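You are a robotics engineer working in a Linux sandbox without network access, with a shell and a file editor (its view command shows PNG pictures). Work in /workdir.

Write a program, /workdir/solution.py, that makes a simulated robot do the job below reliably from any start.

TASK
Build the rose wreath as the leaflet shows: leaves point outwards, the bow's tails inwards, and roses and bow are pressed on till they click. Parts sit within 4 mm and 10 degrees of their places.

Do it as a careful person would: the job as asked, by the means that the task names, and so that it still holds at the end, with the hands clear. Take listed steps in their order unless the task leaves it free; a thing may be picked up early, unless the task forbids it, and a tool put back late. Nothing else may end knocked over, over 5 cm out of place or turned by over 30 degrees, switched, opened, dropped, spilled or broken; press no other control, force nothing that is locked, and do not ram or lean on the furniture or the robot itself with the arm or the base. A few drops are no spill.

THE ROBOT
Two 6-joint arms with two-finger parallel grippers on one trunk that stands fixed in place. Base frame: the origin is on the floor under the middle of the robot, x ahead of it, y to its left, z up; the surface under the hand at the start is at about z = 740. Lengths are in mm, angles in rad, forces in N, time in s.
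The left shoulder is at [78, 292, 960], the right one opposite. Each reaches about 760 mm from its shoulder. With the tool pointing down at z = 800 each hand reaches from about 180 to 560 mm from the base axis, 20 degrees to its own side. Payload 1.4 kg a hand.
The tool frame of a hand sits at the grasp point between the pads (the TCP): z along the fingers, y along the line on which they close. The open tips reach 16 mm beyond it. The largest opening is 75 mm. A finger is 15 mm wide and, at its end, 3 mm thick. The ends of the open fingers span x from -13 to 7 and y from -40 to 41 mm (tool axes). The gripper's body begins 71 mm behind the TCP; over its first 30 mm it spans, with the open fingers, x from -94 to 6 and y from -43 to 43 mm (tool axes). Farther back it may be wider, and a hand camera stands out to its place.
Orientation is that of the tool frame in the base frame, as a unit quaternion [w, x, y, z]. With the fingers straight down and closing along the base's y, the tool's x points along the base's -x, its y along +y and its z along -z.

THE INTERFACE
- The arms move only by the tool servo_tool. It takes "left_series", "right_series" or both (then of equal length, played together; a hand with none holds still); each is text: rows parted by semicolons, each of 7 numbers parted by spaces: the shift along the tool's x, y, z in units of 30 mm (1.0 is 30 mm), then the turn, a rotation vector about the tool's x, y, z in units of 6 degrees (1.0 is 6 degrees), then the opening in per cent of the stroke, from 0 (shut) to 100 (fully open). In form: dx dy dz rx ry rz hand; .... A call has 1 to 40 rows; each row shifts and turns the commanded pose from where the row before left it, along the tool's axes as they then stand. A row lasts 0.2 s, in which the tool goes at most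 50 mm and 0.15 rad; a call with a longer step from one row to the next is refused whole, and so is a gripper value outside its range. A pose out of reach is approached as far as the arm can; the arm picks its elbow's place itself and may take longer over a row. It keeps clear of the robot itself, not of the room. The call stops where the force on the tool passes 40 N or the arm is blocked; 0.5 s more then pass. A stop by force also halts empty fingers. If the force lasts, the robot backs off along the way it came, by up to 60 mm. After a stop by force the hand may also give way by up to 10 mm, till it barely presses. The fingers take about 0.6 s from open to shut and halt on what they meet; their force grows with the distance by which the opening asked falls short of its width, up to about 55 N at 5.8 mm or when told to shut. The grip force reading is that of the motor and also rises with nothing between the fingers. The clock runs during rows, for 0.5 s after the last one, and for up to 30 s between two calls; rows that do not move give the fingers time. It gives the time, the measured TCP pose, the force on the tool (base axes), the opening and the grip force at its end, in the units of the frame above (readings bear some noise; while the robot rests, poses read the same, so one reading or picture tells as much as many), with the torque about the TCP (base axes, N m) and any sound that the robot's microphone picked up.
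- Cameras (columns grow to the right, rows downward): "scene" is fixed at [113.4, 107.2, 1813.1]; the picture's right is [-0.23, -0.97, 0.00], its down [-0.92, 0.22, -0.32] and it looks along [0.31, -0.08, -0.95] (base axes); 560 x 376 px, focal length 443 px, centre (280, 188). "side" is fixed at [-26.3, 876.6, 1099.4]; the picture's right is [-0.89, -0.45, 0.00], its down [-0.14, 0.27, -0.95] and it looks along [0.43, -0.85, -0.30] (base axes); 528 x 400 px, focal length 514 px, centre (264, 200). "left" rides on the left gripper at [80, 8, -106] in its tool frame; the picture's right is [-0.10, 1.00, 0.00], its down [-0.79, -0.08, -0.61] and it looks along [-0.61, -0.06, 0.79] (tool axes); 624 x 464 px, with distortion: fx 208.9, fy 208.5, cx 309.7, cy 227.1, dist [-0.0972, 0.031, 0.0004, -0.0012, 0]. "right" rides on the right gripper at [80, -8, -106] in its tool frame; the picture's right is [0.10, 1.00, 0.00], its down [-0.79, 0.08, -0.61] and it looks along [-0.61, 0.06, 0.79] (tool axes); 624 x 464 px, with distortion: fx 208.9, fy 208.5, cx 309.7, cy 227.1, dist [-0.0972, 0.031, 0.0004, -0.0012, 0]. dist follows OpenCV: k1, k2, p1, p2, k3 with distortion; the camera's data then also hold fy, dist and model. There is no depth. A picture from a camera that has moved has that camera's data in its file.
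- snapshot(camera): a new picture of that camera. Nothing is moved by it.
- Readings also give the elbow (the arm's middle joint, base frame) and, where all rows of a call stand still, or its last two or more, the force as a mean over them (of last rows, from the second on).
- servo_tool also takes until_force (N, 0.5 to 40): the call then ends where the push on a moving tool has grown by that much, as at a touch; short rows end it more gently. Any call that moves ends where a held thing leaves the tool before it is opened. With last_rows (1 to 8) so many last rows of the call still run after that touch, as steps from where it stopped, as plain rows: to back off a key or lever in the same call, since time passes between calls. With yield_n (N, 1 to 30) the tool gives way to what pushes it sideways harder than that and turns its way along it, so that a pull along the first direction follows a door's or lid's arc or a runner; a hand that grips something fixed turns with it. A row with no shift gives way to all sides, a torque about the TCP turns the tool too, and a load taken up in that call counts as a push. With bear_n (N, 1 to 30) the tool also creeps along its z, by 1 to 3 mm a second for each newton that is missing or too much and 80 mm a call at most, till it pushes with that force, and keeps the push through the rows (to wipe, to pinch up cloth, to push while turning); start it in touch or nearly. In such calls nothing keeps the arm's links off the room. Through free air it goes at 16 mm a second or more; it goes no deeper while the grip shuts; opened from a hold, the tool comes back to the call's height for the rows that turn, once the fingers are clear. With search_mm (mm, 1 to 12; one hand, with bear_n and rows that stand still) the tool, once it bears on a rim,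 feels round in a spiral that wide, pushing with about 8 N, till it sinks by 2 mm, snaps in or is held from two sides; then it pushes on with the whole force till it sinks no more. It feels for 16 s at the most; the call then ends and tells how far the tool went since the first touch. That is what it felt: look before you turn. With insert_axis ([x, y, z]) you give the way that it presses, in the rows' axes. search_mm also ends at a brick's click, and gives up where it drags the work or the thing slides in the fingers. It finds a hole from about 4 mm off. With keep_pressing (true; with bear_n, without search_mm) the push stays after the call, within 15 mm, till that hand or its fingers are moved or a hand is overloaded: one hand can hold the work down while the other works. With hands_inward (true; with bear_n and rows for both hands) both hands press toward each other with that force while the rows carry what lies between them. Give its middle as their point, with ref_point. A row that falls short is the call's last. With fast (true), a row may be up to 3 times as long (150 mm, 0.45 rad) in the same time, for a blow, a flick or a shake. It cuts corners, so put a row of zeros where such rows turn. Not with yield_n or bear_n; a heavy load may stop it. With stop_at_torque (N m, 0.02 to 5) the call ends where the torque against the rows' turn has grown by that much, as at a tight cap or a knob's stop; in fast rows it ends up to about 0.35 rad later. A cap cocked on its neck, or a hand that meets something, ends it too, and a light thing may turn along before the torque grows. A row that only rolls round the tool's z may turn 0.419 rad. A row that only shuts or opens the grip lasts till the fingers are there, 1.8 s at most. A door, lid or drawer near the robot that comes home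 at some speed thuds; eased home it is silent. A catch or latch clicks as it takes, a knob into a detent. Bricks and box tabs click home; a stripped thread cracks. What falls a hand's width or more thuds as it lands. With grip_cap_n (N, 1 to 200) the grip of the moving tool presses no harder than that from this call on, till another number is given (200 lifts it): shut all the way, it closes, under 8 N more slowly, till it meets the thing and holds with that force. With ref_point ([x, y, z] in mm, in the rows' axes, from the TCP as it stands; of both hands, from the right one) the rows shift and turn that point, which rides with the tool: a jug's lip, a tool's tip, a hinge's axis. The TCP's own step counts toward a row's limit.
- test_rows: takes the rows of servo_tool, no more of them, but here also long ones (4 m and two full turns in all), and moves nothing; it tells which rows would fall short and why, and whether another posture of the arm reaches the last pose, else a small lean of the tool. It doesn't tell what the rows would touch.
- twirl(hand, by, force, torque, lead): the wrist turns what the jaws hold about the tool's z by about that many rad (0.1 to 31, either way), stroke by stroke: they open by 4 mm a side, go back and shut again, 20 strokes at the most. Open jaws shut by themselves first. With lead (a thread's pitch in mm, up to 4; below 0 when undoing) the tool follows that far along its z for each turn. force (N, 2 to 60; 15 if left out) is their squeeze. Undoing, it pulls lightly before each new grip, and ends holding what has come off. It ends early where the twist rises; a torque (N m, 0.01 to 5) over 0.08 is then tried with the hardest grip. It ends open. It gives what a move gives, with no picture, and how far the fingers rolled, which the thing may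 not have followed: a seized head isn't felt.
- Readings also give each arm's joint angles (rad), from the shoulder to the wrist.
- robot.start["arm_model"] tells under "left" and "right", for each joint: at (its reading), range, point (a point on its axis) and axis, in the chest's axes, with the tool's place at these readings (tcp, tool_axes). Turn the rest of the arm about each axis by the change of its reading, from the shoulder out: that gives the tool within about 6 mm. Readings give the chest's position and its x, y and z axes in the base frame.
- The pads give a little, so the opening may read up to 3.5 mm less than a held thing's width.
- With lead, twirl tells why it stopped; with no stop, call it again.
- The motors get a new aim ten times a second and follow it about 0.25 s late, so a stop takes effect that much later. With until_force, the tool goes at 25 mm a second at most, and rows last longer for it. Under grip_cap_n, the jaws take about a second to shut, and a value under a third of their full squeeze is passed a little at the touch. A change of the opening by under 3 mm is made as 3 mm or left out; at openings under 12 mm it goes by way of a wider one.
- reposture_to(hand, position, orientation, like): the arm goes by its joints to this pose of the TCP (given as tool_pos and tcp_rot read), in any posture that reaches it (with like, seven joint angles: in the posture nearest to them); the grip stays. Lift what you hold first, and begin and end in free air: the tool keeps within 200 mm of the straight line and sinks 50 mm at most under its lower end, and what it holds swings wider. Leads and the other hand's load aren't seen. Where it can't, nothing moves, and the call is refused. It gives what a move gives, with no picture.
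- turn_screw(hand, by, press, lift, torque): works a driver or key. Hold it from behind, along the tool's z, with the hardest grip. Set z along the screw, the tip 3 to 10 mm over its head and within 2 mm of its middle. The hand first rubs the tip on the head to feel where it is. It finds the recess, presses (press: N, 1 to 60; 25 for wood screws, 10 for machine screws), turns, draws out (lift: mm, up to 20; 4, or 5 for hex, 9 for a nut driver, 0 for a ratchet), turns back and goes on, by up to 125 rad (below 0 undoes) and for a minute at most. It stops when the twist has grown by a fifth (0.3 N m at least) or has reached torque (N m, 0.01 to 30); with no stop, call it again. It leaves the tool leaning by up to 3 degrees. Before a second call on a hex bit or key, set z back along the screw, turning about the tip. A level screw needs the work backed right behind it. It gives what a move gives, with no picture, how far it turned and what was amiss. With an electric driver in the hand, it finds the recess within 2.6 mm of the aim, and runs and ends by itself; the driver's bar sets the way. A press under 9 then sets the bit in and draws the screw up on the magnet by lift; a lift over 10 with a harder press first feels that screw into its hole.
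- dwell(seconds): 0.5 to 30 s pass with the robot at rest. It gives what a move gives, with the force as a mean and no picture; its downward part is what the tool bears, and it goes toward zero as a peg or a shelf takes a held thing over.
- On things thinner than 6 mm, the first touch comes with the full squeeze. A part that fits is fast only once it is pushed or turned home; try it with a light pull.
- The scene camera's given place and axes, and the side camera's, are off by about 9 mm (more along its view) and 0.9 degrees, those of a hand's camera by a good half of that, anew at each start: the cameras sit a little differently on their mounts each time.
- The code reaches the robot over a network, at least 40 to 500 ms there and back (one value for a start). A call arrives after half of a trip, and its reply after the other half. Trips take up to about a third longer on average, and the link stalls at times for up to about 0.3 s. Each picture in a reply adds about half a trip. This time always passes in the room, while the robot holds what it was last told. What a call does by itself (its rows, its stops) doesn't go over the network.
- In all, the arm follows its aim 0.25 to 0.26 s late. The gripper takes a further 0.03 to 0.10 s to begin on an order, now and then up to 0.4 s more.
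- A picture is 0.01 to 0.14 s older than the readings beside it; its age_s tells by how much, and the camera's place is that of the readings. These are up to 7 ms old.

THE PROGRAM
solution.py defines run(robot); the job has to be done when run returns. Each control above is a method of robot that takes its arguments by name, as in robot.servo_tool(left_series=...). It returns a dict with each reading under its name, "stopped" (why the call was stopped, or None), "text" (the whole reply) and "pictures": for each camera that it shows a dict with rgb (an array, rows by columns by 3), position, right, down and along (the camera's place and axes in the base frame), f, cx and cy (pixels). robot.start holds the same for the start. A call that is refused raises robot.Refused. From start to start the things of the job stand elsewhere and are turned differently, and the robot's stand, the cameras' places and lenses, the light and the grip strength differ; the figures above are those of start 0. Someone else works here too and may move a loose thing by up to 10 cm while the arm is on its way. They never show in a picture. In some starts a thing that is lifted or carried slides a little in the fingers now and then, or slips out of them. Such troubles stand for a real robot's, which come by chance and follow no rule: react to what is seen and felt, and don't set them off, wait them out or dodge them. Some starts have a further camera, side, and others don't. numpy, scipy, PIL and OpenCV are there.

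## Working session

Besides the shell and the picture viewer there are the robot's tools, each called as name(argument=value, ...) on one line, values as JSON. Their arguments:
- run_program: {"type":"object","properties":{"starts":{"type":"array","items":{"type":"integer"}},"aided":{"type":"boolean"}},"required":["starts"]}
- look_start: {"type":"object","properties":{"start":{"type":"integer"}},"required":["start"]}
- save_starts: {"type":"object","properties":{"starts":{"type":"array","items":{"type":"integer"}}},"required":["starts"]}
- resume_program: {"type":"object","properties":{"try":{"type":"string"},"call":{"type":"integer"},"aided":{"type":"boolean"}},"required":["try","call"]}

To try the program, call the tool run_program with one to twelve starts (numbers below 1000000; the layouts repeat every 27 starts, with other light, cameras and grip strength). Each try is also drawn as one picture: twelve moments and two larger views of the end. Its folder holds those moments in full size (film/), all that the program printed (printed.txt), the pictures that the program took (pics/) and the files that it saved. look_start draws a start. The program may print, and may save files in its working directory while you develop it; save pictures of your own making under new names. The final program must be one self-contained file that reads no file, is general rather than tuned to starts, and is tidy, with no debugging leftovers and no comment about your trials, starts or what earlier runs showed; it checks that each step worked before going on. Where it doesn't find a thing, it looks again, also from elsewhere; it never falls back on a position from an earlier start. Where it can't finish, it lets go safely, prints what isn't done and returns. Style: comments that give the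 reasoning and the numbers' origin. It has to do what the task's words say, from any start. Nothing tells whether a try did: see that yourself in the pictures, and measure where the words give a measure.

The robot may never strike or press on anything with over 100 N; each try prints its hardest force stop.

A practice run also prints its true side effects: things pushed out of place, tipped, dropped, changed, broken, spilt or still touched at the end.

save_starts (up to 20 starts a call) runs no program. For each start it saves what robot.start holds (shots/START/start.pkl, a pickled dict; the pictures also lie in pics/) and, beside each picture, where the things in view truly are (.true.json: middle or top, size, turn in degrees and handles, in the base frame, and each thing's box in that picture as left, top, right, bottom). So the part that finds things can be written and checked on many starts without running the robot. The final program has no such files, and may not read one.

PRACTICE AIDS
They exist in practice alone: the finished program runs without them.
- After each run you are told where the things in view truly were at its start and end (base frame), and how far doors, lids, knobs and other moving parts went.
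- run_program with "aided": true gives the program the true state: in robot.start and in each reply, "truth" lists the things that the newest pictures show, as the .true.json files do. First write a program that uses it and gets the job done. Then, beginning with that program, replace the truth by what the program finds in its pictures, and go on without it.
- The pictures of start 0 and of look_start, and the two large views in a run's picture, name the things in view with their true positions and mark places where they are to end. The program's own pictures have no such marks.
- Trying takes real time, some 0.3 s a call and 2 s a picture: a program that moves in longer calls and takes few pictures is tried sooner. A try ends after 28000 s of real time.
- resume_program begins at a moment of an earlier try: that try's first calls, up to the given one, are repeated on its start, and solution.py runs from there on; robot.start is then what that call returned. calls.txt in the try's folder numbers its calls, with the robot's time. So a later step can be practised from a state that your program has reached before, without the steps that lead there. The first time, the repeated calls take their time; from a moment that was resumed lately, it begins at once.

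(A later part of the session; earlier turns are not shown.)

```bash
cd /workdir && cat src/j_fitting.py
```

```text
# ---------------------------------------------------------------- fitting one part

ROUGH, FINE = (8, 5, 3, 2, 2), (5, 3, 2, 2)  # how far from an outline edges are looked for, in pixels, round by round


def slip(arm, size):
    """The covariance of a held part's move: it mostly slides between the pads, or turns about the line on which they close."""
    M = freedoms(arm.tool @ pose(None, [0, 0, 8]), apply(arm.tool @ arm.hold, arm.load.shape.middle))
    return M @ loose([size, size / 2, size], np.array([0.03, 0.06, 0.03]) * size) @ M.T


def held_pose(arm, views):
    """The held part's guess; if it is not where it was in the fingers, other poses are tried."""
    shape, spread, best = arm.load.shape, slip(arm, 2), None
    for attempt, move in enumerate(np.random.default_rng().multivariate_normal(np.zeros(6), 5 * spread, 30)):
        T = arm.tool @ arm.hold
        guess = Guess(shape, nudge(T, move * (attempt > 0), apply(T, shape.middle)), spread, views)
        fit([guess], ROUGH)
        guess.worth = guess.share * guess.met.sum() * (1 if attempt else 1.15)  # a slip needs clear evidence
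        best = max(best or guess, guess, key=lambda each: each.worth)
        if attempt in (0, 10, 20) and best.best_share > (0.6 if attempt == 0 else 0.5):
            break
    say("    held", attempt, twist(arm.tool @ arm.hold, best.T, apply(best.T, shape.middle)) / ([1] * 3 + [DEG] * 3), best.met.round(), best.shown.round())  #DEV
    mark(views, "held %.2f" % best.share, (arm.load.kind, best.T))  #DEV
    return best


def offsets(count, spacing):
    """Aims for one attempt after another: the middle twice, then a spiral round it."""
    numbers = np.maximum(np.arange(count) - 1, 0)
    return spacing * np.sqrt(numbers)[:, None] * np.c_[np.cos(2.4 * numbers), np.sin(2.4 * numbers), 0 * numbers]


def leaf_tilt(side, share=1.0):
    """A leaf goes in with its blades raised and one side down, so that a corner of its tab leads."""
    return rot_y(-20 * DEG * share) @ rot_x(20 * DEG * share * side)


class Fitting:
    """Brings a held part into its seat.  The arm can place it to a millimetre or so, which the fits only just allow;
    so both cameras measure it against the ring before each attempt, and its depth afterwards tells whether it went in."""

    def __init__(self, wreath, arm, seat):
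        self.wreath, self.bench, self.arm, self.seat = wreath, wreath.bench, arm, seat
        self.part, self.witness = arm.load, None

    @property
    def now(self):
        return self.arm.tool @ self.arm.hold

    def go(self, T, within=None, step=4.0, touching=False):
        self.arm.go(T @ inv(self.arm.hold), within, step, touching)

    def arrive(self, T, points):
        """Carry the part to a pose over its seat, and have the other hand's camera watch it and some points from the side."""
        bench, other = self.bench, self.bench.other(self.arm)
        bench.travel(self.arm, T @ inv(self.arm.hold))
        points = np.vstack([points, np.add(points, 22 * UP)])
        own = unit((self.arm.tool @ self.arm.eye)[:3, 3] - points.mean(0))
        with contextlib.suppress(Trouble):  # one camera will do if it must
            self.witness = bench.stand(points, lambda ways: 2.5 * (ways @ own) ** 2 + 2.5 * np.abs(ways[:, 2] - 0.55), [other], (215, 265, 320, 390))
        say("   witness", *(np.round(x, 1) for x in (bench.last if self.witness else [])), "own", own)  #DEV
        self.gauge(2.0, ROUGH)

    def views(self):
        return [self.bench.snap(arm) for arm in (self.witness, self.arm) if arm]

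    def gauge(self, doubt=0.7, reaches=FINE):
        """Measure the part in the fingers, where it may have slid by so many mm, and the ring."""
        arm, views = self.arm, self.views()
        guess, ring = self.wreath.measure(views, self.part, self.now, slip(arm, doubt), reaches)
        if ring < 0.4:
            self.wreath.relocate([view.behind([(self.part.shape, self.now)]) for view in views])
            self.wreath.measure(views, self.part, self.now, slip(arm, doubt), ROUGH)
            raise Trouble("the wreath has moved")
        if guess.best_share < 0.45:
            guess, _ = self.wreath.measure(views, self.part, held_pose(arm, guess.views).T, slip(arm, 2), ROUGH)
        if guess.best_share < 0.3:
            raise Trouble("the %s is not seen in the fingers" % NAMES[self.part.kind])
        arm.hold = inv(arm.tool) @ guess.T

    # ---- arcs

    def arc_pose(self, heights, pinned, offset):
        """The pose with its two joints at these heights over their places, one of them exactly over its own."""
        place, neighbours = self.wreath.place(self.seat), self.wreath.neighbours(self.seat.quarter)
        ends = {way: (neighbours[way].T @ JOINTS[-way] if way in neighbours else place @ JOINTS[way])[:3, 3] + heights[way] * UP for way in JOINTS}
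        chord, own = unit(ends[1] - ends[-1]), (JOINTS[1] - JOINTS[-1])[:3, 3]
        R = rot_z(np.arctan2(chord[1], chord[0])) @ rot_y(-np.arcsin(chord[2])) @ rot_z(-np.arctan2(own[1], own[0]))
        return pose(R, ends[pinned] + offset - R @ JOINTS[pinned][:3, 3])

    def join_arc(self):
        """Lower the arc half way into one joint after the other, then right down.  An end that waits is kept clear by a tilt."""
        ways, clear, half = list(self.wreath.neighbours(self.seat.quarter)), RING_TOP + 2.2, 6.5
        joint = lambda way: self.wreath.neighbours(self.seat.quarter)[way].T @ JOINTS[-way]
        over = shifted(self.wreath.place(self.seat), (clear + 12) * UP)
        self.arrive(over, [joint(way)[:3, 3] + RING_TOP * UP for way in ways])
        waiting = ways
        for offset in offsets(5 + 4 * len(ways), 0.6):
            way = waiting[0]
            offset = offset - 0.5 * way * joint(way)[:3, 1]  # the dovetail is chamfered, but the arcs' ends are not
            far = (clear + 9, clear) if -way in waiting else (half + 1, half) if -way in ways else (clear, half)
            self.go(self.arc_pose({way: clear + 1, -way: far[0]}, way, offset), 1.0)
            self.gauge()
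            self.go(self.arc_pose({way: clear, -way: far[0]}, way, offset), 0.7)
            say("   arc over", way, offset, (inv(joint(way)) @ self.now @ JOINTS[way])[:3, 3])  #DEV
            self.go(self.arc_pose({way: half, -way: far[1]}, way, offset), step=2, touching=True)
            self.gauge(1.0, ROUGH)
            say("   arc down", *[(inv(joint(w)) @ self.now @ JOINTS[w])[:3, 3] for w in ways], self.arm.force)  #DEV
            waiting = [each for each in ways if (self.now @ JOINTS[each] - joint(each))[2, 3] > RING_TOP - 3.3]
            if not waiting:
                return self.go(self.arc_pose({-1: -1, 1: -1}, way, 0), step=2, touching=True)
        raise Trouble("the arc does not go into its joint")

    # ---- leaves

    def plant_leaf(self, side):
        """The tab has only half a millimetre of play.  Tilted, its lowest corner finds the slot from 1.5 mm off,
        slides down into the slot's own corner and sinks by 3 mm; only then is it raised upright."""
        arm, mirror = self.arm, np.array([1, side, 1])
        corner, slot_corner = np.array([-1.2, -2.95 * side, -TAB]), np.array([-1.75, -3.55 * side, 0])

        def at(x, y, z, share=1.0):
            R = leaf_tilt(side, share)
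            return self.wreath.place(self.seat) @ pose(R, slot_corner + mirror * [x, y, z] - R @ corner)

        def where():
            return (apply(inv(self.wreath.place(self.seat)) @ self.now, corner) - slot_corner) * mirror

        def push(force, *poses, onset=-1.0):
            """More than some 4 N would turn the leaf in the fingers; much more than 1 N sideways would drag it out again."""
            path = np.vstack([line(A @ inv(arm.hold), B @ inv(arm.hold), 0.8) for A, B in zip((self.now,) + poses, poses)])
            strain = arm.strain(apply(self.now, corner), self.wreath.place(self.seat)[:3, :3] @ (mirror * force))
            arm.follow(arm.posture(path) + np.outer(ramp(np.arange(1, len(path) + 1) / len(path), onset, onset + 0.5), strain), touching=True)
            self.gauge(1.0, ROUGH)
            say("   leaf", force, where())  #DEV
            return where()

        self.arrive(at(2, 3.6, 18), self.wreath.place(self.seat)[:3, 3] + 4 * UP)
        for x, y, _ in offsets(10, 0.8) + [1.9, 3.4, 0]:
            self.go(at(x, y, 4.5), 1.2)
            self.gauge()
            self.go(at(x, y, 2.5), 0.7)
            say("   leaf over", where())  #DEV
            x, y, z = push([-0.45, -0.45, -1.8], at(x, y, -1.5), at(x - 0.9, y - 2.5, -3.2), onset=0.5)
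            for force in (0.8, 1.2):
                if -2.4 < z < -0.2 and -1 < x < 3.5:
                    x, y, z = push([-0.45, -force, -1.8], at(x - 0.3, y - 1.5, z - 1.5))
            if z < -1.5:
                x, y, z = push([-0.2, -0.2, -2], *(at(x - 0.25 * k, y - 0.25 * k, z - 0.7 * k, 1 - k / 3) for k in (1, 2, 3)))
            before = 0
            while -9.5 < z < min(-3, before - 0.5):
                before, (x, y, z) = z, push([0, 0, -1], at(x, y, -TAB - 1, 0), onset=0.5)
            if z < -6:
                return
            self.go(shifted(self.now, (5 - z) * UP))
        raise Trouble("the leaf does not go into its slot")

    # ---- roses and bow

    def press_on(self, T):
        """Set the socket on the peg, where it sinks to a detent 2 mm short of home, and press till it clicks."""
        host = self.wreath.arcs[self.seat.quarter]
        local = inv(host.T) @ T
        at = lambda offset: shifted(host.T @ local, offset)
        self.arrive(at(45 * UP), T[:3, 3] + 10 * UP)  # from this height the hand's own camera still sees the peg
        self.arm.clicked = False
        for offset in offsets(9, 0.8):
            self.go(at(offset + 11.5 * UP), 1.0, step=6)
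            self.gauge()
            self.go(at(offset + 10 * UP), 0.7)
            say("   peg over", (self.now - at(0))[:3, 3])  #DEV
            self.go(at(offset + 1.5 * UP), step=2, touching=True)
            say("   peg down", (self.now - at(0))[:3, 3], self.arm.force)  #DEV
            if (self.now - at(0))[2, 3] < 4.5:  # on top of the peg it stays at 7 mm
                self.arm.press(self.now[:3, 3], (8, 14, 20, 26, 32))
            if self.arm.clicked:
                return
        raise Trouble("the %s does not click on" % NAMES[self.part.kind])
```

```bash
cd /workdir && cat src/k_build.py
```

```text
# ---------------------------------------------------------------- the job

class Builder:
    """Always works on the leaflet's first unfinished step, one move at a time, from what is known just then."""

    def __init__(self, robot):
        self.bench = Bench(robot)
        self.wreath = Wreath(self.bench)
        self.part = self.origin = None  # the part last handled, and the tool's pose where it was picked up
        self.obstacle = None  # a part that keeps the fingers from another one
        self.mishaps = 0  # with the part that is now in the fingers
        self.step = None  # the leaflet's step that is to be checked once it is done

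    def loose_parts(self):
        return [part for part in self.bench.parts if not part.seat]

    def in_the_way(self, part):
        radius = WREATH_RADIUS if self.wreath.arcs else PLACE_RADIUS
        return part is self.obstacle or distances(part, self.wreath.frame[None, :2, 3])[0] < radius and part.setbacks < 4

    # ---- planning

    def ways(self, part):
        """All the ways to fit a part: the seat, a leaf's low side, and the poses to go through."""
        seats = [seat for seat in self.wreath.seats if seat.kind == part.kind and not seat.part]
        step = next(seats for seats in self.wreath.steps.values() if any(seat.kind == part.kind and not seat.part for seat in seats))
        places = [(seat, self.wreath.place(seat)) for seat in seats if seat in step]
        if part.kind == "looped":  # any heading will do at which the loop lies on the table
            turned = np.array([places[0][1] @ pose(rot_z(angle * DEG)) for angle in range(0, 360, 15)])
            return [(seats[0], 0, [T]) for T in turned[self.bench.ground.clears(turned, part.shape.sparse, 14, -1)]]
        if part.kind == "leaf":
            tab = pose(None, [0, 0, -TAB])
            return [(seat, side, [T @ pose(leaf_tilt(side)) @ inv(tab), T]) for seat, T in places for side in (-1, 1)]
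        return [(seat, 0, [T]) for seat, T in places]

    def planner(self, part, direct):
        bench, middle = self.bench, self.wreath.frame[:3, 3]
        heights, boards = bench.heights(part), bench.calibration.boards
        reserved = Heights(heights.top.copy(), heights.table)
        reserved.top[reserved.within(middle, PLACE_RADIUS + 6)] = TABLE + 50
        # Parts are put down on, between or just behind the boards, where nothing else is kept.
        places = grid(boards[:, 0].mean() + np.arange(-130, 231, 12), np.arange(boards[1, 1] - 110, boards[0, 1] + 110, 12))
        room = np.maximum(reserved.room(places, TABLE), reserved.room(places, BOARD_TOP))
        size = np.ptp(part.shape.sparse[:, :2], axis=0).max() / 2
        costs = np.where(room > min(size + 4, 40), ramp(room, size + 35, size) + np.linalg.norm(places - middle[:2], axis=1) / 400, np.inf)
        if part is self.obstacle:
            costs[np.linalg.norm(places - part.middle[:2], axis=1) < 100] = np.inf
        spots = []
        while len(spots) < 14 and np.isfinite(costs.min()):
            spots.append([*places[costs.argmin()], costs.min()])
            costs[np.linalg.norm(places - spots[-1][:2], axis=1) < 65] = np.inf
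        ways = self.ways(part)
        return ways, Planner(bench.arms, part, np.array([way[2] for way in ways]), direct, heights, reserved, np.reshape(spots, (-1, 3)))

    # ---- taking and leaving

    def pick(self, arm, part, grasp, T):
        bench, grasps = self.bench, grasps_of(part.kind)
        arm.opening = grasps.needs[grasp] / 0.75
        bench.travel(arm, T @ pose(None, [0, 0, -APPROACH]))
        guess = Guess(part.shape, part.T, loose(1.5, 0.015), [bench.snap(arm).behind(bench.around(part.middle, part))])
        fit([guess], ROUGH)
        say("    before", twist(part.T, guess.T, part.middle)[:3], guess.met.round(), guess.shown.round())  #DEV
        mark(guess.views, "before", (part.kind, guess.T))  #DEV
        if guess.share < 0.35 and guess.shown.sum() > 40:
            raise Trouble("the %s has been moved" % NAMES[part.kind])
        T = self.origin = guess.T @ inv(part.T) @ T
        arm.go(T @ pose(None, [0, 0, -APPROACH / 2]), 2.5, step=10)
        arm.go(T, 1.5, step=6)
        arm.grip(0)
        say("    width", arm.width, grasps.widths[grasp], (inv(T) @ arm.tool)[:3, 3])  #DEV
        miss = (inv(arm.tool) @ T)[:3, 3] * [1, 0, 1]  # the closing fingers take out the rest
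        arm.load, arm.hold, arm.grasp, self.mishaps = part, shifted(inv(grasps.held[grasp].astype(float)), miss), grasp, 0
        if abs(arm.width + 1 - grasps.widths[grasp]) < 5:  # the pads give a little
            arm.go(bench.raised(arm, arm.tool, arm.tool[2, 3] + 30), step=8)
            guess = held_pose(arm, [bench.snap(arm)])
            if guess.share > 0.35 or guess.shown.sum() < 40:
                arm.hold = inv(arm.tool) @ guess.T
                return
            arm.go(shifted(T, UP), step=6)
        part.failed.add((arm.side, grasps.grip[grasp]))
        self.release(arm)
        raise Trouble("the %s was not gripped well" % NAMES[part.kind])

    def release(self, arm):
        part = arm.load
        part.T = arm.tool @ arm.hold
        arm.grip(max(grasps_of(part.kind).needs[arm.grasp], arm.width + 10))
        arm.load = None
        arm.go(arm.tool @ pose(None, [0, 0, -APPROACH]), step=8)

    def put_down(self, arm, T):
        self.bench.travel(arm, self.bench.raised(arm, T, T[2, 3] + 20))
        arm.go(shifted(T, 5 * UP), 2.5, step=8)
        arm.go(T, step=3, touching=True)
        self.release(arm)

    def fetch(self, kind, seats):
        """Choose a part, one that is in the way if there is any, look at it closely and pick it up."""
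        wreath, parts = self.wreath, self.loose_parts()
        parts = [part for part in parts if part.kind != kind and self.in_the_way(part)] or [part for part in parts if part.kind == kind]
        if not parts:
            self.part = None
            self.bench.hunt()
            if any(part.kind == kind for part in self.loose_parts()):
                return
            raise Trouble("no %s is found" % NAMES[kind])
        # The farthest part goes first, while there are the most seats to choose from.
        part = self.part = min(parts, key=lambda part: (part is not self.obstacle, part.setbacks // 2, part is not self.part, not self.in_the_way(part),
                                                        -np.linalg.norm(part.middle - wreath.frame[:3, 3])))
        say("FETCH", part.kind, part.middle, "tilt %.0f" % (np.arccos(min(part.T[2, 2], 1)) / DEG))  #DEV
        near = [seat for seat in seats if seat.kind == part.kind and kind in ("plain", "leaf")
                and np.linalg.norm(apply(wreath.place(seat), part.shape.middle) - part.middle) < 40]
        self.bench.inspect(part, [wreath.place(seat) for seat in near])
        for seat in near:  # after a mishap it may be in its place all the same
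            if wreath.holds(seat, part.T):
                return wreath.fill(seat, part)
        cost, arm, grasp, T = self.planner(part, part.kind == kind and part is not self.obstacle)[1].plan()
        if arm is None:
            near = [each for each in self.loose_parts() if each is not part and distances(each, part.middle[None, :2])[0] < 110]
            self.obstacle = min(near, key=lambda each: distances(each, part.middle[None, :2])[0] + 30 * each.setbacks, default=None)
            raise Trouble("no grasp for the %s" % NAMES[part.kind])
        say("  plan %.1f" % cost, arm.side, "grip", grasps_of(part.kind).grip[grasp], "cost %.1f" % grasps_of(part.kind).costs[grasp], "lean %.0f" % (np.arccos(-T[2, 2]) / DEG), "room %.2f" % arm.room(T), "at", part.middle)  #DEV
        self.pick(arm, part, grasp, T)

    def bring(self, arm, kind):
        """Fit the held part if it is due and can be fitted as it is held; else put it down where it can be taken better."""
        part, wreath = arm.load, self.wreath
        ways, planner = self.planner(part, part.kind == kind and part is not self.obstacle and self.mishaps < 2)
        cost, _, T, number = planner.deliver(arm, np.array([arm.grasp]), inv(arm.hold)[None], np.zeros(1))
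        say("  BRING %.1f" % cost, "seat", None if number is None else (ways[number][0].quarter, ways[number][1]), *([] if T is None else [T[:3, 3], "lean %.0f" % (np.arccos(-T[2, 2]) / DEG), "room %.2f" % arm.room(T)]))  #DEV
        if not np.isfinite(cost) or self.mishaps > 3:
            self.put_down(arm, shifted(self.origin, UP))
            raise Trouble("no place for the %s" % NAMES[part.kind])
        if number is None:
            self.obstacle, part.setbacks = None, part.setbacks + 0.5
            return self.put_down(arm, T)
        seat, side, _ = ways[number]
        fitting = Fitting(wreath, arm, seat)
        if kind == "looped":
            wreath.site = T @ arm.hold
            self.put_down(arm, T)
            self.bench.inspect(part)
        else:
            part.failed.add((arm.side, grasps_of(kind).grip[arm.grasp]))  # only matters if it has to be taken again
            if kind == "plain":
                fitting.join_arc()
            elif kind == "leaf":
                fitting.plant_leaf(side)
            else:
                fitting.press_on(T @ arm.hold)
            self.release(arm)
            part.T = wreath.measure(fitting.views(), part, part.T, loose(2, 0.06), ROUGH)[0].T
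        clicked = kind not in ARCS + ("leaf",)
        if not wreath.holds(seat, part.T) and not clicked:
            raise Trouble("the %s does not sit in its place" % NAMES[kind])
        wreath.fill(seat, part)

    # ---- the whole

    def review(self):
        """Look the wreath over; a part that is out of its place is taken again, unless it has clicked on or carries others."""
        wreath, self.step = self.wreath, None
        for quarter, arc in wreath.arcs.items():
            views = self.bench.close_views(arc.middle)
            for seat in wreath.seats:
                if seat.quarter == quarter and seat.part and seat.kind != "looped":
                    guess, _ = wreath.measure(views, seat.part, seat.part.T, loose(2, 0.06), ROUGH)
                    if guess.best_share < 0.35 or not wreath.holds(seat, guess.T):
                        print("In doubt: the %s on quarter %d." % (NAMES[seat.kind], quarter))
                        if seat.kind in ("plain", "leaf") and not any(part.host is seat.part for part in self.bench.parts):
                            self.part = seat.part
                            wreath.empty(seat)

    def recover(self):
        """Open a hand that has lost its part; that part is looked for below it."""
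        for arm in self.bench.arms:
            if arm.dropped and arm.load:
                part, T = arm.load, arm.tool @ arm.hold
                part.T = resting(part.shape, T[None, :3, :3], apply(T, part.shape.middle)[None, :2], self.bench.ground)[0]
                arm.load = None
                arm.grip(min(grasps_of(part.kind).needs[arm.grasp], 75))
                self.bench.inspect(part)
            arm.dropped = False

    def advance(self):
        """Make one move; tells whether there is more to do."""
        wreath = self.wreath
        self.recover()
        if self.step and self.step not in wreath.undone():
            self.review()
        if not wreath.undone():
            return False
        seats = [seat for seat in wreath.steps[wreath.undone()[0]] if not seat.part]
        holding = [arm for arm in self.bench.arms if arm.load]
        if holding:
            self.step = wreath.undone()[0] if wreath.arcs else None
            self.bring(holding[0], seats[0].kind)
        else:
            if not wreath.arcs:
                wreath.choose_site()
            self.fetch(seats[0].kind, seats)
        return True

    def survey(self):
        self.bench.recount(self.bench.calibrate())
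        for _ in range(2):
            if self.bench.missing():
                self.bench.hunt()

    def build(self):
        setbacks = 0
        while setbacks < 40 and not (self.part and self.part.setbacks > 10):
            checkpoint(self)  #DEV
            try:
                if not self.advance():
                    return
            except Trouble as trouble:
                print("Setback:", trouble)
                say("SETBACK", trouble)  #DEV
                setbacks, self.mishaps = setbacks + (1 if self.part else 10), self.mishaps + 1
                if self.part:
                    self.part.setbacks += 1

    def finish(self):
        """Let go of any part where it came from, and take both hands away."""
        for arm in self.bench.arms:
            with contextlib.suppress(Trouble):
                if arm.load:
                    self.put_down(arm, shifted(self.origin, UP))
        for arm in self.bench.arms:
            with contextlib.suppress(Trouble):
                self.bench.park(arm)
        print("Not done: " + ", ".join(self.wreath.undone()) + "." if self.wreath.undone() else "The wreath is built.")


def run(robot):
    builder = Builder(robot)
    try:
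        builder.survey()
        builder.build()
    except (Trouble, robot.Refused) as trouble:
        print("Stopped:", trouble)
    builder.finish()
```

```bash
cd /workdir && cat src/a_base.py src/b_arm.py
```

```text
import contextlib
import copy
import functools
import itertools
import re

import cv2
import numpy as np
from scipy.linalg import block_diag
from scipy.spatial.transform import Rotation

def say(*a): pass  #DEV
def mark(*a, **k): pass  #DEV
def note(*a): pass  #DEV
def checkpoint(*a): pass  #DEV
# Lengths are in mm and angles in rad; a pose is a 4x4 matrix.
DEG = np.pi / 180
UP = np.array([0.0, 0.0, 1.0])
TABLE, BOARD_TOP = 740.0, 754.0
TOOL_DOWN = np.diag([-1.0, 1.0, -1.0])  # fingers straight down, closing along the base's y


# ---------------------------------------------------------------- geometry

def rot(vector):
    return cv2.Rodrigues(np.asarray(vector, float))[0]


def rotvec(R):
    return Rotation.from_matrix(R).as_rotvec()


def rot_x(angle):
    return rot([angle, 0, 0])


def rot_y(angle):
    return rot([0, angle, 0])


def rot_z(angle):
    return rot([0, 0, angle])


def pose(R=None, p=(0, 0, 0)):
    T = np.eye(4)
    if R is not None:
        T[:3, :3] = R
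    T[:3, 3] = p
    return T


def inv(T):
    return pose(T[:3, :3].T, -T[:3, :3].T @ T[:3, 3])


def apply(T, points):
    return np.asarray(points, float) @ T[:3, :3].T + T[:3, 3]


def shifted(T, offset):
    return pose(T[:3, :3], T[:3, 3] + offset)


def unit(v):
    return v / np.maximum(np.linalg.norm(v, axis=-1, keepdims=True), 1e-9)


def wrap(angle):
    return (angle + np.pi) % (2 * np.pi) - np.pi


def gap(A, B):
    """Distance and angle between two poses."""
    return np.linalg.norm(A[:3, 3] - B[:3, 3]), np.linalg.norm(rotvec(A[:3, :3].T @ B[:3, :3]))


def nudge(T, move, pivot):
    """Turn a pose about a pivot by move[3:], then shift it by move[:3]."""
    R = rot(move[3:])
    return pose(R, pivot - R @ pivot + move[:3]) @ T


def twist(A, B, pivot):
    """The move that nudges A into B."""
    D = B @ inv(A)
    return np.r_[apply(D, pivot) - pivot, rotvec(D[:3, :3])]


def screws(axes, points, pivot):
    """The moves at a pivot that unit turns about some axes make, as columns."""
    return np.vstack([np.cross(axes, pivot - points).T, np.transpose(axes)])


def freedoms(T, pivot):
    """The moves at a pivot that unit shifts along, and unit turns about, a frame's own axes make."""
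    return np.hstack([np.vstack([T[:3, :3], np.zeros((3, 3))]), screws(T[:3, :3].T, T[:3, 3], pivot)])


def small(move):
    return pose(rot(move[3:]), move[:3])


def heading_of(T):
    return np.arctan2(T[1, 0], T[0, 0])


def between(A, B, share):
    turn = rot(rotvec(B[:3, :3] @ A[:3, :3].T) * share)
    return pose(turn @ A[:3, :3], A[:3, 3] + share * (B[:3, 3] - A[:3, 3]))


def line(A, B, step):
    """Poses from A (left out) to B, at most a step and 0.12 rad apart."""
    distance, angle = gap(A, B)
    count = int(max(distance / step, angle / 0.12)) + 1
    return np.array([between(A, B, (i + 1) / count) for i in range(count)])


class Kinematics:
    """One arm: a yaw joint, three parallel pitch joints, a sideways wrist joint and a roll."""

    JOINTS = [0, 1, 3, 4, 5, 6]  # the third of the seven readings is always zero
    SQUARE = np.array([0, 0, 1, 1, 1, 0]) * np.pi / 2  # arm straight ahead, tool straight down

    def __init__(self, model, chest):
        self.at = np.array(model["at"])[self.JOINTS]
        self.points = np.array(model["point"])[self.JOINTS] + chest
        self.axes = unit(np.array(model["axis"])[self.JOINTS])
        self.tool = pose(Rotation.from_matrix(np.array(model["tool_axes"]).T).as_matrix(), np.array(model["tcp"]) + chest)
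        self.low, self.high = np.array(model["range"])[self.JOINTS].T
        # Restate the arm in its square posture, in which the inverse has a closed form.
        tool, self.points, axes = self.chain(self.SQUARE)
        self.at, self.axes, self.tool = self.SQUARE, np.round(axes), pose(TOOL_DOWN, tool[:3, 3])
        self.signs = self.axes.sum(1)
        self.foot = self.points[0, :2]
        wrist = np.array([self.points[5, 0], self.foot[1], self.points[4, 2]])
        self.wrist_in_tool = apply(inv(self.tool), wrist)
        plane = np.c_[self.points[1:4, 0] - self.foot[0], self.points[1:4, 2]]
        self.shoulder = plane[0]
        self.links = np.array([plane[1] - plane[0], plane[2] - plane[1], [wrist[0] - self.foot[0], wrist[2]] - plane[2]])

    def chain(self, q):
        """The tool's pose, and a point on and the direction of each joint's axis."""
        T, points, axes = np.eye(4), [], []
        for point, axis, angle in zip(self.points, self.axes, q - self.at):
            points.append(apply(T, point))
            axes.append(T[:3, :3] @ axis)
            R = rot(axis * angle)
            T = T @ pose(R, point - R @ point)
        return T @ self.tool, np.array(points), np.array(axes)

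    def forward(self, q):
        return self.chain(q)[0]

    def jacobian(self, q):
        T, points, axes = self.chain(q)
        return screws(axes, points, T[:3, 3])

    def inverse(self, T):
        """Joint angles for one pose or a stack of them; where it is too short, the arm is stretched out."""
        R, p = T[..., :3, :3], T[..., :3, 3]
        wrist = p + R @ self.wrist_in_tool
        dx, dy = wrist[..., 0] - self.foot[0], wrist[..., 1] - self.foot[1]
        azimuth = np.arctan2(dy, dx)
        c, s = np.cos(azimuth)[..., None], np.sin(azimuth)[..., None]
        M = R @ TOOL_DOWN
        row_x, row_y, row_z = c * M[..., 0, :] + s * M[..., 1, :], c * M[..., 1, :] - s * M[..., 0, :], M[..., 2, :]
        lean = -np.arcsin(np.clip(row_y[..., 2], -1, 1))
        pitch = np.arctan2(row_x[..., 2], row_z[..., 2])
        roll = np.arctan2(row_y[..., 0], row_y[..., 1])
        lengths = np.linalg.norm(self.links, axis=1)
        rests = np.arctan2(self.links[:, 0], self.links[:, 1])
        out = np.hypot(dx, dy) - lengths[2] * np.sin(rests[2] + pitch) - self.shoulder[0]
        up = wrist[..., 2] - lengths[2] * np.cos(rests[2] + pitch) - self.shoulder[1]
        bend = np.arccos(np.clip((out ** 2 + up ** 2 - lengths[0] ** 2 - lengths[1] ** 2) / (2 * lengths[0] * lengths[1]), -1, 1))
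        upper = np.arctan2(out, up) - np.arctan2(lengths[1] * np.sin(bend), lengths[0] + lengths[1] * np.cos(bend))
        first, second = upper - rests[0], bend - rests[1] + rests[0]
        return np.stack([azimuth, first, second, pitch - first - second, lean, roll], -1) * self.signs + self.at

    def margin(self, q):
        """How far the joints are from their stops, and the elbow from 0.3 rad short of stretched out."""
        stretched = self.at[2] - np.arctan2(*self.links[1]) + np.arctan2(*self.links[0])
        return np.minimum(np.minimum(q - self.low, self.high - q).min(-1), (q[..., 2] - stretched - 0.3) / 2)

    def reaches(self, q):
        return self.margin(q).min() > -0.11
# ---------------------------------------------------------------- the arms

class Trouble(Exception):
    """A step did not work; it is begun again from a fresh look."""


class Arm:
    """One arm: where its tool truly is, and how to bring it to a place in spite of the friction in its joints."""

    # A joint only starts once its command leads by enough to break its friction, so it rests within a band
    # round the command.  Half widths and middles (reading minus command), from slow to-and-fro steps.
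    BAND = np.array([7.5, 23.0, 14.0, 11.0, 11.0, 10.0]) / 1000
    BIAS = np.array([0.0, 0.0, 4.0, 0.0, 0.0, 0.0]) / 1000
    STIFFNESS = np.array([80.0, 80, 80, 20, 10, 10])  # N m per rad, from the torques read while pressing
    STILL = np.array([0.7, 0.7, 1.0, 1.5, 2.0, 4.0]) / 1000  # smaller joint moves (0.3 mm at the tool) are left out
    # The errors of the readings, as usual value and spread: six numbers each for the joints' zeros, their backlash
    # and their sag per metre of lever, and for the seats of the shoulder and of the camera.
    USUAL = np.r_[np.zeros(6), -0.003, -0.002, -0.0005, -0.0005, -0.0013, -0.0008, np.zeros(18)]
    SPREAD = np.r_[[0.04] * 6, [0.0007] * 6, 1e-6, 0.02, 0.05, 0.05, 0.02, 1e-6,
                   4, 3, 4, 0.006, 0.018, 0.006, 5, 5, 6, 0.007, 0.007, 0.007]

    def __init__(self, robot, side):
        self.robot, self.side, self.sign = robot, side, 1 if side == "left" else -1
        self.kin = Kinematics(robot.start["arm_model"][side], np.array(robot.start["chest position"]))
        self.shoulder = pose(None, [*self.kin.foot, self.kin.shoulder[1]])
        self.errors = self.USUAL.copy()
        self.slack = np.zeros(6)  # the side of its backlash on which each joint lies, -1 to 1
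        self.opening = 100.0
        self.load = self.hold = self.grasp = None  # the part in the fingers, its pose in the tool frame, and the grasp's number
        self.dropped = self.clicked = False
        self.parking = pose(rot_z(0.9 * self.sign) @ TOOL_DOWN, [200, 520 * self.sign, 930])  # out of the scene camera's way
        self.q = None
        self.take(robot.start)
        self.command = self.read
        self.mount = inv(self.read) @ camera_pose(robot.start["pictures"][side])

    # ---- where it is

    def take(self, reply):
        self.reply = reply
        w, x, y, z = reply[self.side + "_tcp_rot"]
        self.note(pose(Rotation.from_quat([x, y, z, w]).as_matrix(), reply[self.side + "_tool_pos"]))
        self.width = reply[self.side + "_width"]
        self.force = np.array(reply.get(self.side + "_mean force", reply[self.side + "_ft_force"]))  #DEV
        self.clicked |= bool(re.search("snap|click", str(reply.get("heard"))))

    def note(self, read):
        q = self.kin.inverse(read)
        if self.q is not None:
            self.slack = np.clip(self.slack + (q - self.q) / 0.004, -1, 1)
        self.read, self.q = read, q

    def seat(self):
        return self.shoulder @ small(self.errors[18:24]) @ inv(self.shoulder)

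    def bends(self, q, slack):
        """What each of the joints' 18 errors is multiplied by."""
        return np.array([np.ones(6), slack, self.kin.jacobian(q)[2] / 1000])

    def bend(self, q, slack):
        return (self.bends(q, slack) * self.errors[:18].reshape(3, 6)).sum(0)

    @property
    def tool(self):
        return self.seat() @ self.kin.forward(self.q + self.bend(self.q, self.slack))

    @property
    def eye(self):
        """The camera in the tool frame."""
        return self.mount @ small(self.errors[24:])

    def camera(self, q, slack):
        """The camera's true pose at these readings, and its move for a unit of each error."""
        bends, seat = self.bends(q, slack), self.seat()
        tool, points, axes = self.kin.chain(q + (bends * self.errors[:18].reshape(3, 6)).sum(0))
        T = seat @ tool @ self.eye
        joints = screws(axes @ seat[:3, :3].T, apply(seat, points), T[:3, 3])
        return T, np.hstack([*(joints * bends[:, None]), freedoms(self.shoulder, T[:3, 3]), freedoms(T, T[:3, 3])])

    def posture(self, T):
        """Readings at which the tool truly has this pose (or these poses), without the backlash."""
        q = self.kin.inverse(inv(self.seat()) @ T)
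        return q - self.bend(np.reshape(q, (-1, 6))[-1], np.zeros(6))

    def room(self, T):
        return self.kin.margin(self.posture(T))

    # ---- moving

    def send(self, poses):
        """Play commanded poses, cut into rows within the limits of 50 mm and 0.15 rad."""
        rows = [self.command]
        for T in poses:
            start = rows[-1]
            distance, angle = gap(start, T)
            count = int(max(distance / 48, angle / 0.145)) + 1
            rows += [between(start, T, (i + 1) / count) for i in range(count)]
        for begin in range(1, len(rows), 40):
            series = []
            for T in rows[begin:begin + 40]:
                step = inv(self.command) @ T
                move = np.r_[step[:3, 3].round(1), rotvec(step[:3, :3]).round(3)]  # the robot keeps no finer steps
                series.append(" ".join(f"{x:.6f}" for x in [*move[:3] / 30, *move[3:] / (6 * DEG), self.opening]))
                self.command = self.command @ small(move)
            self.take(self.robot.servo_tool(**{self.side + "_series": "; ".join(series)}))
            if self.reply["stopped"]:
                self.stopped(rows[begin - 1:])

    def stopped(self, rows):
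        """After a stop the command is the measured pose, or lies on that row's line as far along as the tool got."""
        why, self.command = self.reply["stopped"], self.read
        told = re.search(r"row (\d+)", why)
        if told and "measured" not in why:
            start, end = rows[min(int(told[1]), len(rows) - 1) - 1:][:2]
            way = unit(end[:3, 3] - start[:3, 3])
            self.command = shifted(start, way * ((self.read - start)[:3, 3] @ way))
        self.dropped |= "left the tool" in why
        raise Trouble(why)

    def follow(self, path, lead=1.0, rest=2, touching=False):
        """Run through postures, each joint's command leading by its friction band."""
        if not self.kin.reaches(path[-1]):
            raise Trouble("a place is out of the %s arm's reach" % self.side)
        before = self.q
        held = np.clip(self.kin.inverse(self.command) - self.q + self.BIAS, -0.7 * self.BAND, 0.7 * self.BAND)
        poses, way, run = [], np.zeros(6), np.zeros(6)
        for q in path:
            moves = np.abs(q - before) > self.STILL
            turned = moves & (np.sign(q - before) != way)
            way = np.where(moves, np.sign(q - before), way)
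            run = np.where(turned, 0, run) + np.where(moves, np.abs(q - before), 0)
            before = np.where(moves, q, before)
            poses.append(self.kin.forward(before - self.BIAS + np.where(way == 0, held, lead * way * self.BAND)))
        self.send(poses + poses[-1:] * rest)
        # The command is not reported.  A joint that has run rests at the edge of its band, which shows it.
        aim = self.kin.inverse(self.command)
        miss = self.q - self.BIAS + way * self.BAND - aim
        self.command = self.kin.forward(aim + np.where(run > 0.03, np.where(np.abs(miss) > 0.015, 0.7, 0.25) * miss, 0) * (not touching))

    def go(self, T, within=None, step=40.0, touching=False):
        """Move along a straight line; with a tolerance, stop a little short and then settle."""
        if within is None or not self.near(T, 4):
            path = self.posture(line(self.tool, T, step))
            self.follow(path - self.errors[6:12] * np.sign(path[-1] - self.q), 1.0 if within is None else 0.85, touching=touching)
        if within is not None:
            self.settle(T, within)

    def near(self, T, within):
        distance, angle = gap(self.tool, T)
        return max(distance, 70 * angle) < within

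    def settle(self, T, within):
        """Nudge each joint's command till the tool is near enough; a joint that must turn back first crosses its band."""
        goal, moved = self.posture(T), np.ones(6, bool)
        for _ in range(10):
            if self.near(T, within) or not self.kin.reaches(goal):
                break
            miss = goal - self.q - self.errors[6:12] * self.slack
            if _ > 5: say("      settle", (miss * 1000).round(), ((self.kin.inverse(self.command) - self.q + self.BIAS) * 1000).round(), self.force)  #DEV
            lead = self.kin.inverse(self.command) - self.q + self.BIAS
            way, before = np.sign(miss), self.q
            pushed = np.maximum(way * lead + np.abs(miss) * 0.8 + np.where(moved, 0, 0.12 * self.BAND), 0.6 * self.BAND + 0.6 * np.abs(miss))
            wanted = np.abs(miss) > self.STILL * within * 1.2
            lead = np.where(wanted, way * np.minimum(pushed, 1.7 * self.BAND + np.abs(miss)), np.clip(lead, -0.7 * self.BAND, 0.7 * self.BAND))
            aim = self.kin.forward(self.q - self.BIAS + lead)
            self.send([between(self.command, aim, 0.7)] + [aim] * 3)
            moved = ~wanted | (way * (self.q - before) > 0.3 * np.abs(miss))

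    def swing(self, T):
        """Move with all joints turning evenly, which never leaves their ranges."""
        goal = self.posture(T)
        count = int(np.abs((goal - self.q) * [1, 1, 1, 0.8, 0.6, 0.6]).max() / 0.07) + 1
        self.follow(np.linspace(self.q, goal, count + 1)[1:])

    def grip(self, width):
        self.opening = np.clip(width / 0.75, 0, 100)
        self.send([self.command] * 5)

    def strain(self, point, force):
        """How far each joint's command has to lie past its place for the hand to push on a point with a force."""
        read, joints, axes = self.kin.chain(self.q)
        return force @ screws(axes, joints, apply(read @ inv(self.tool), point))[:3] / 1000 / self.STIFFNESS

    def press(self, point, forces):
        """Push a point of the held part straight down, harder and harder, till it clicks; strained so, the wrist does not tilt."""
        rest, strain = self.q, self.strain(point, -UP)
        for force in forces:
            if not self.clicked:
                self.send([self.kin.forward(rest + force * strain)] * 5)
                say('      press', force, self.force.round(1), ((self.q - rest) * 1000).round(), self.reply.get("heard"))  #DEV
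        self.send([self.kin.forward(rest)] * 4)
```

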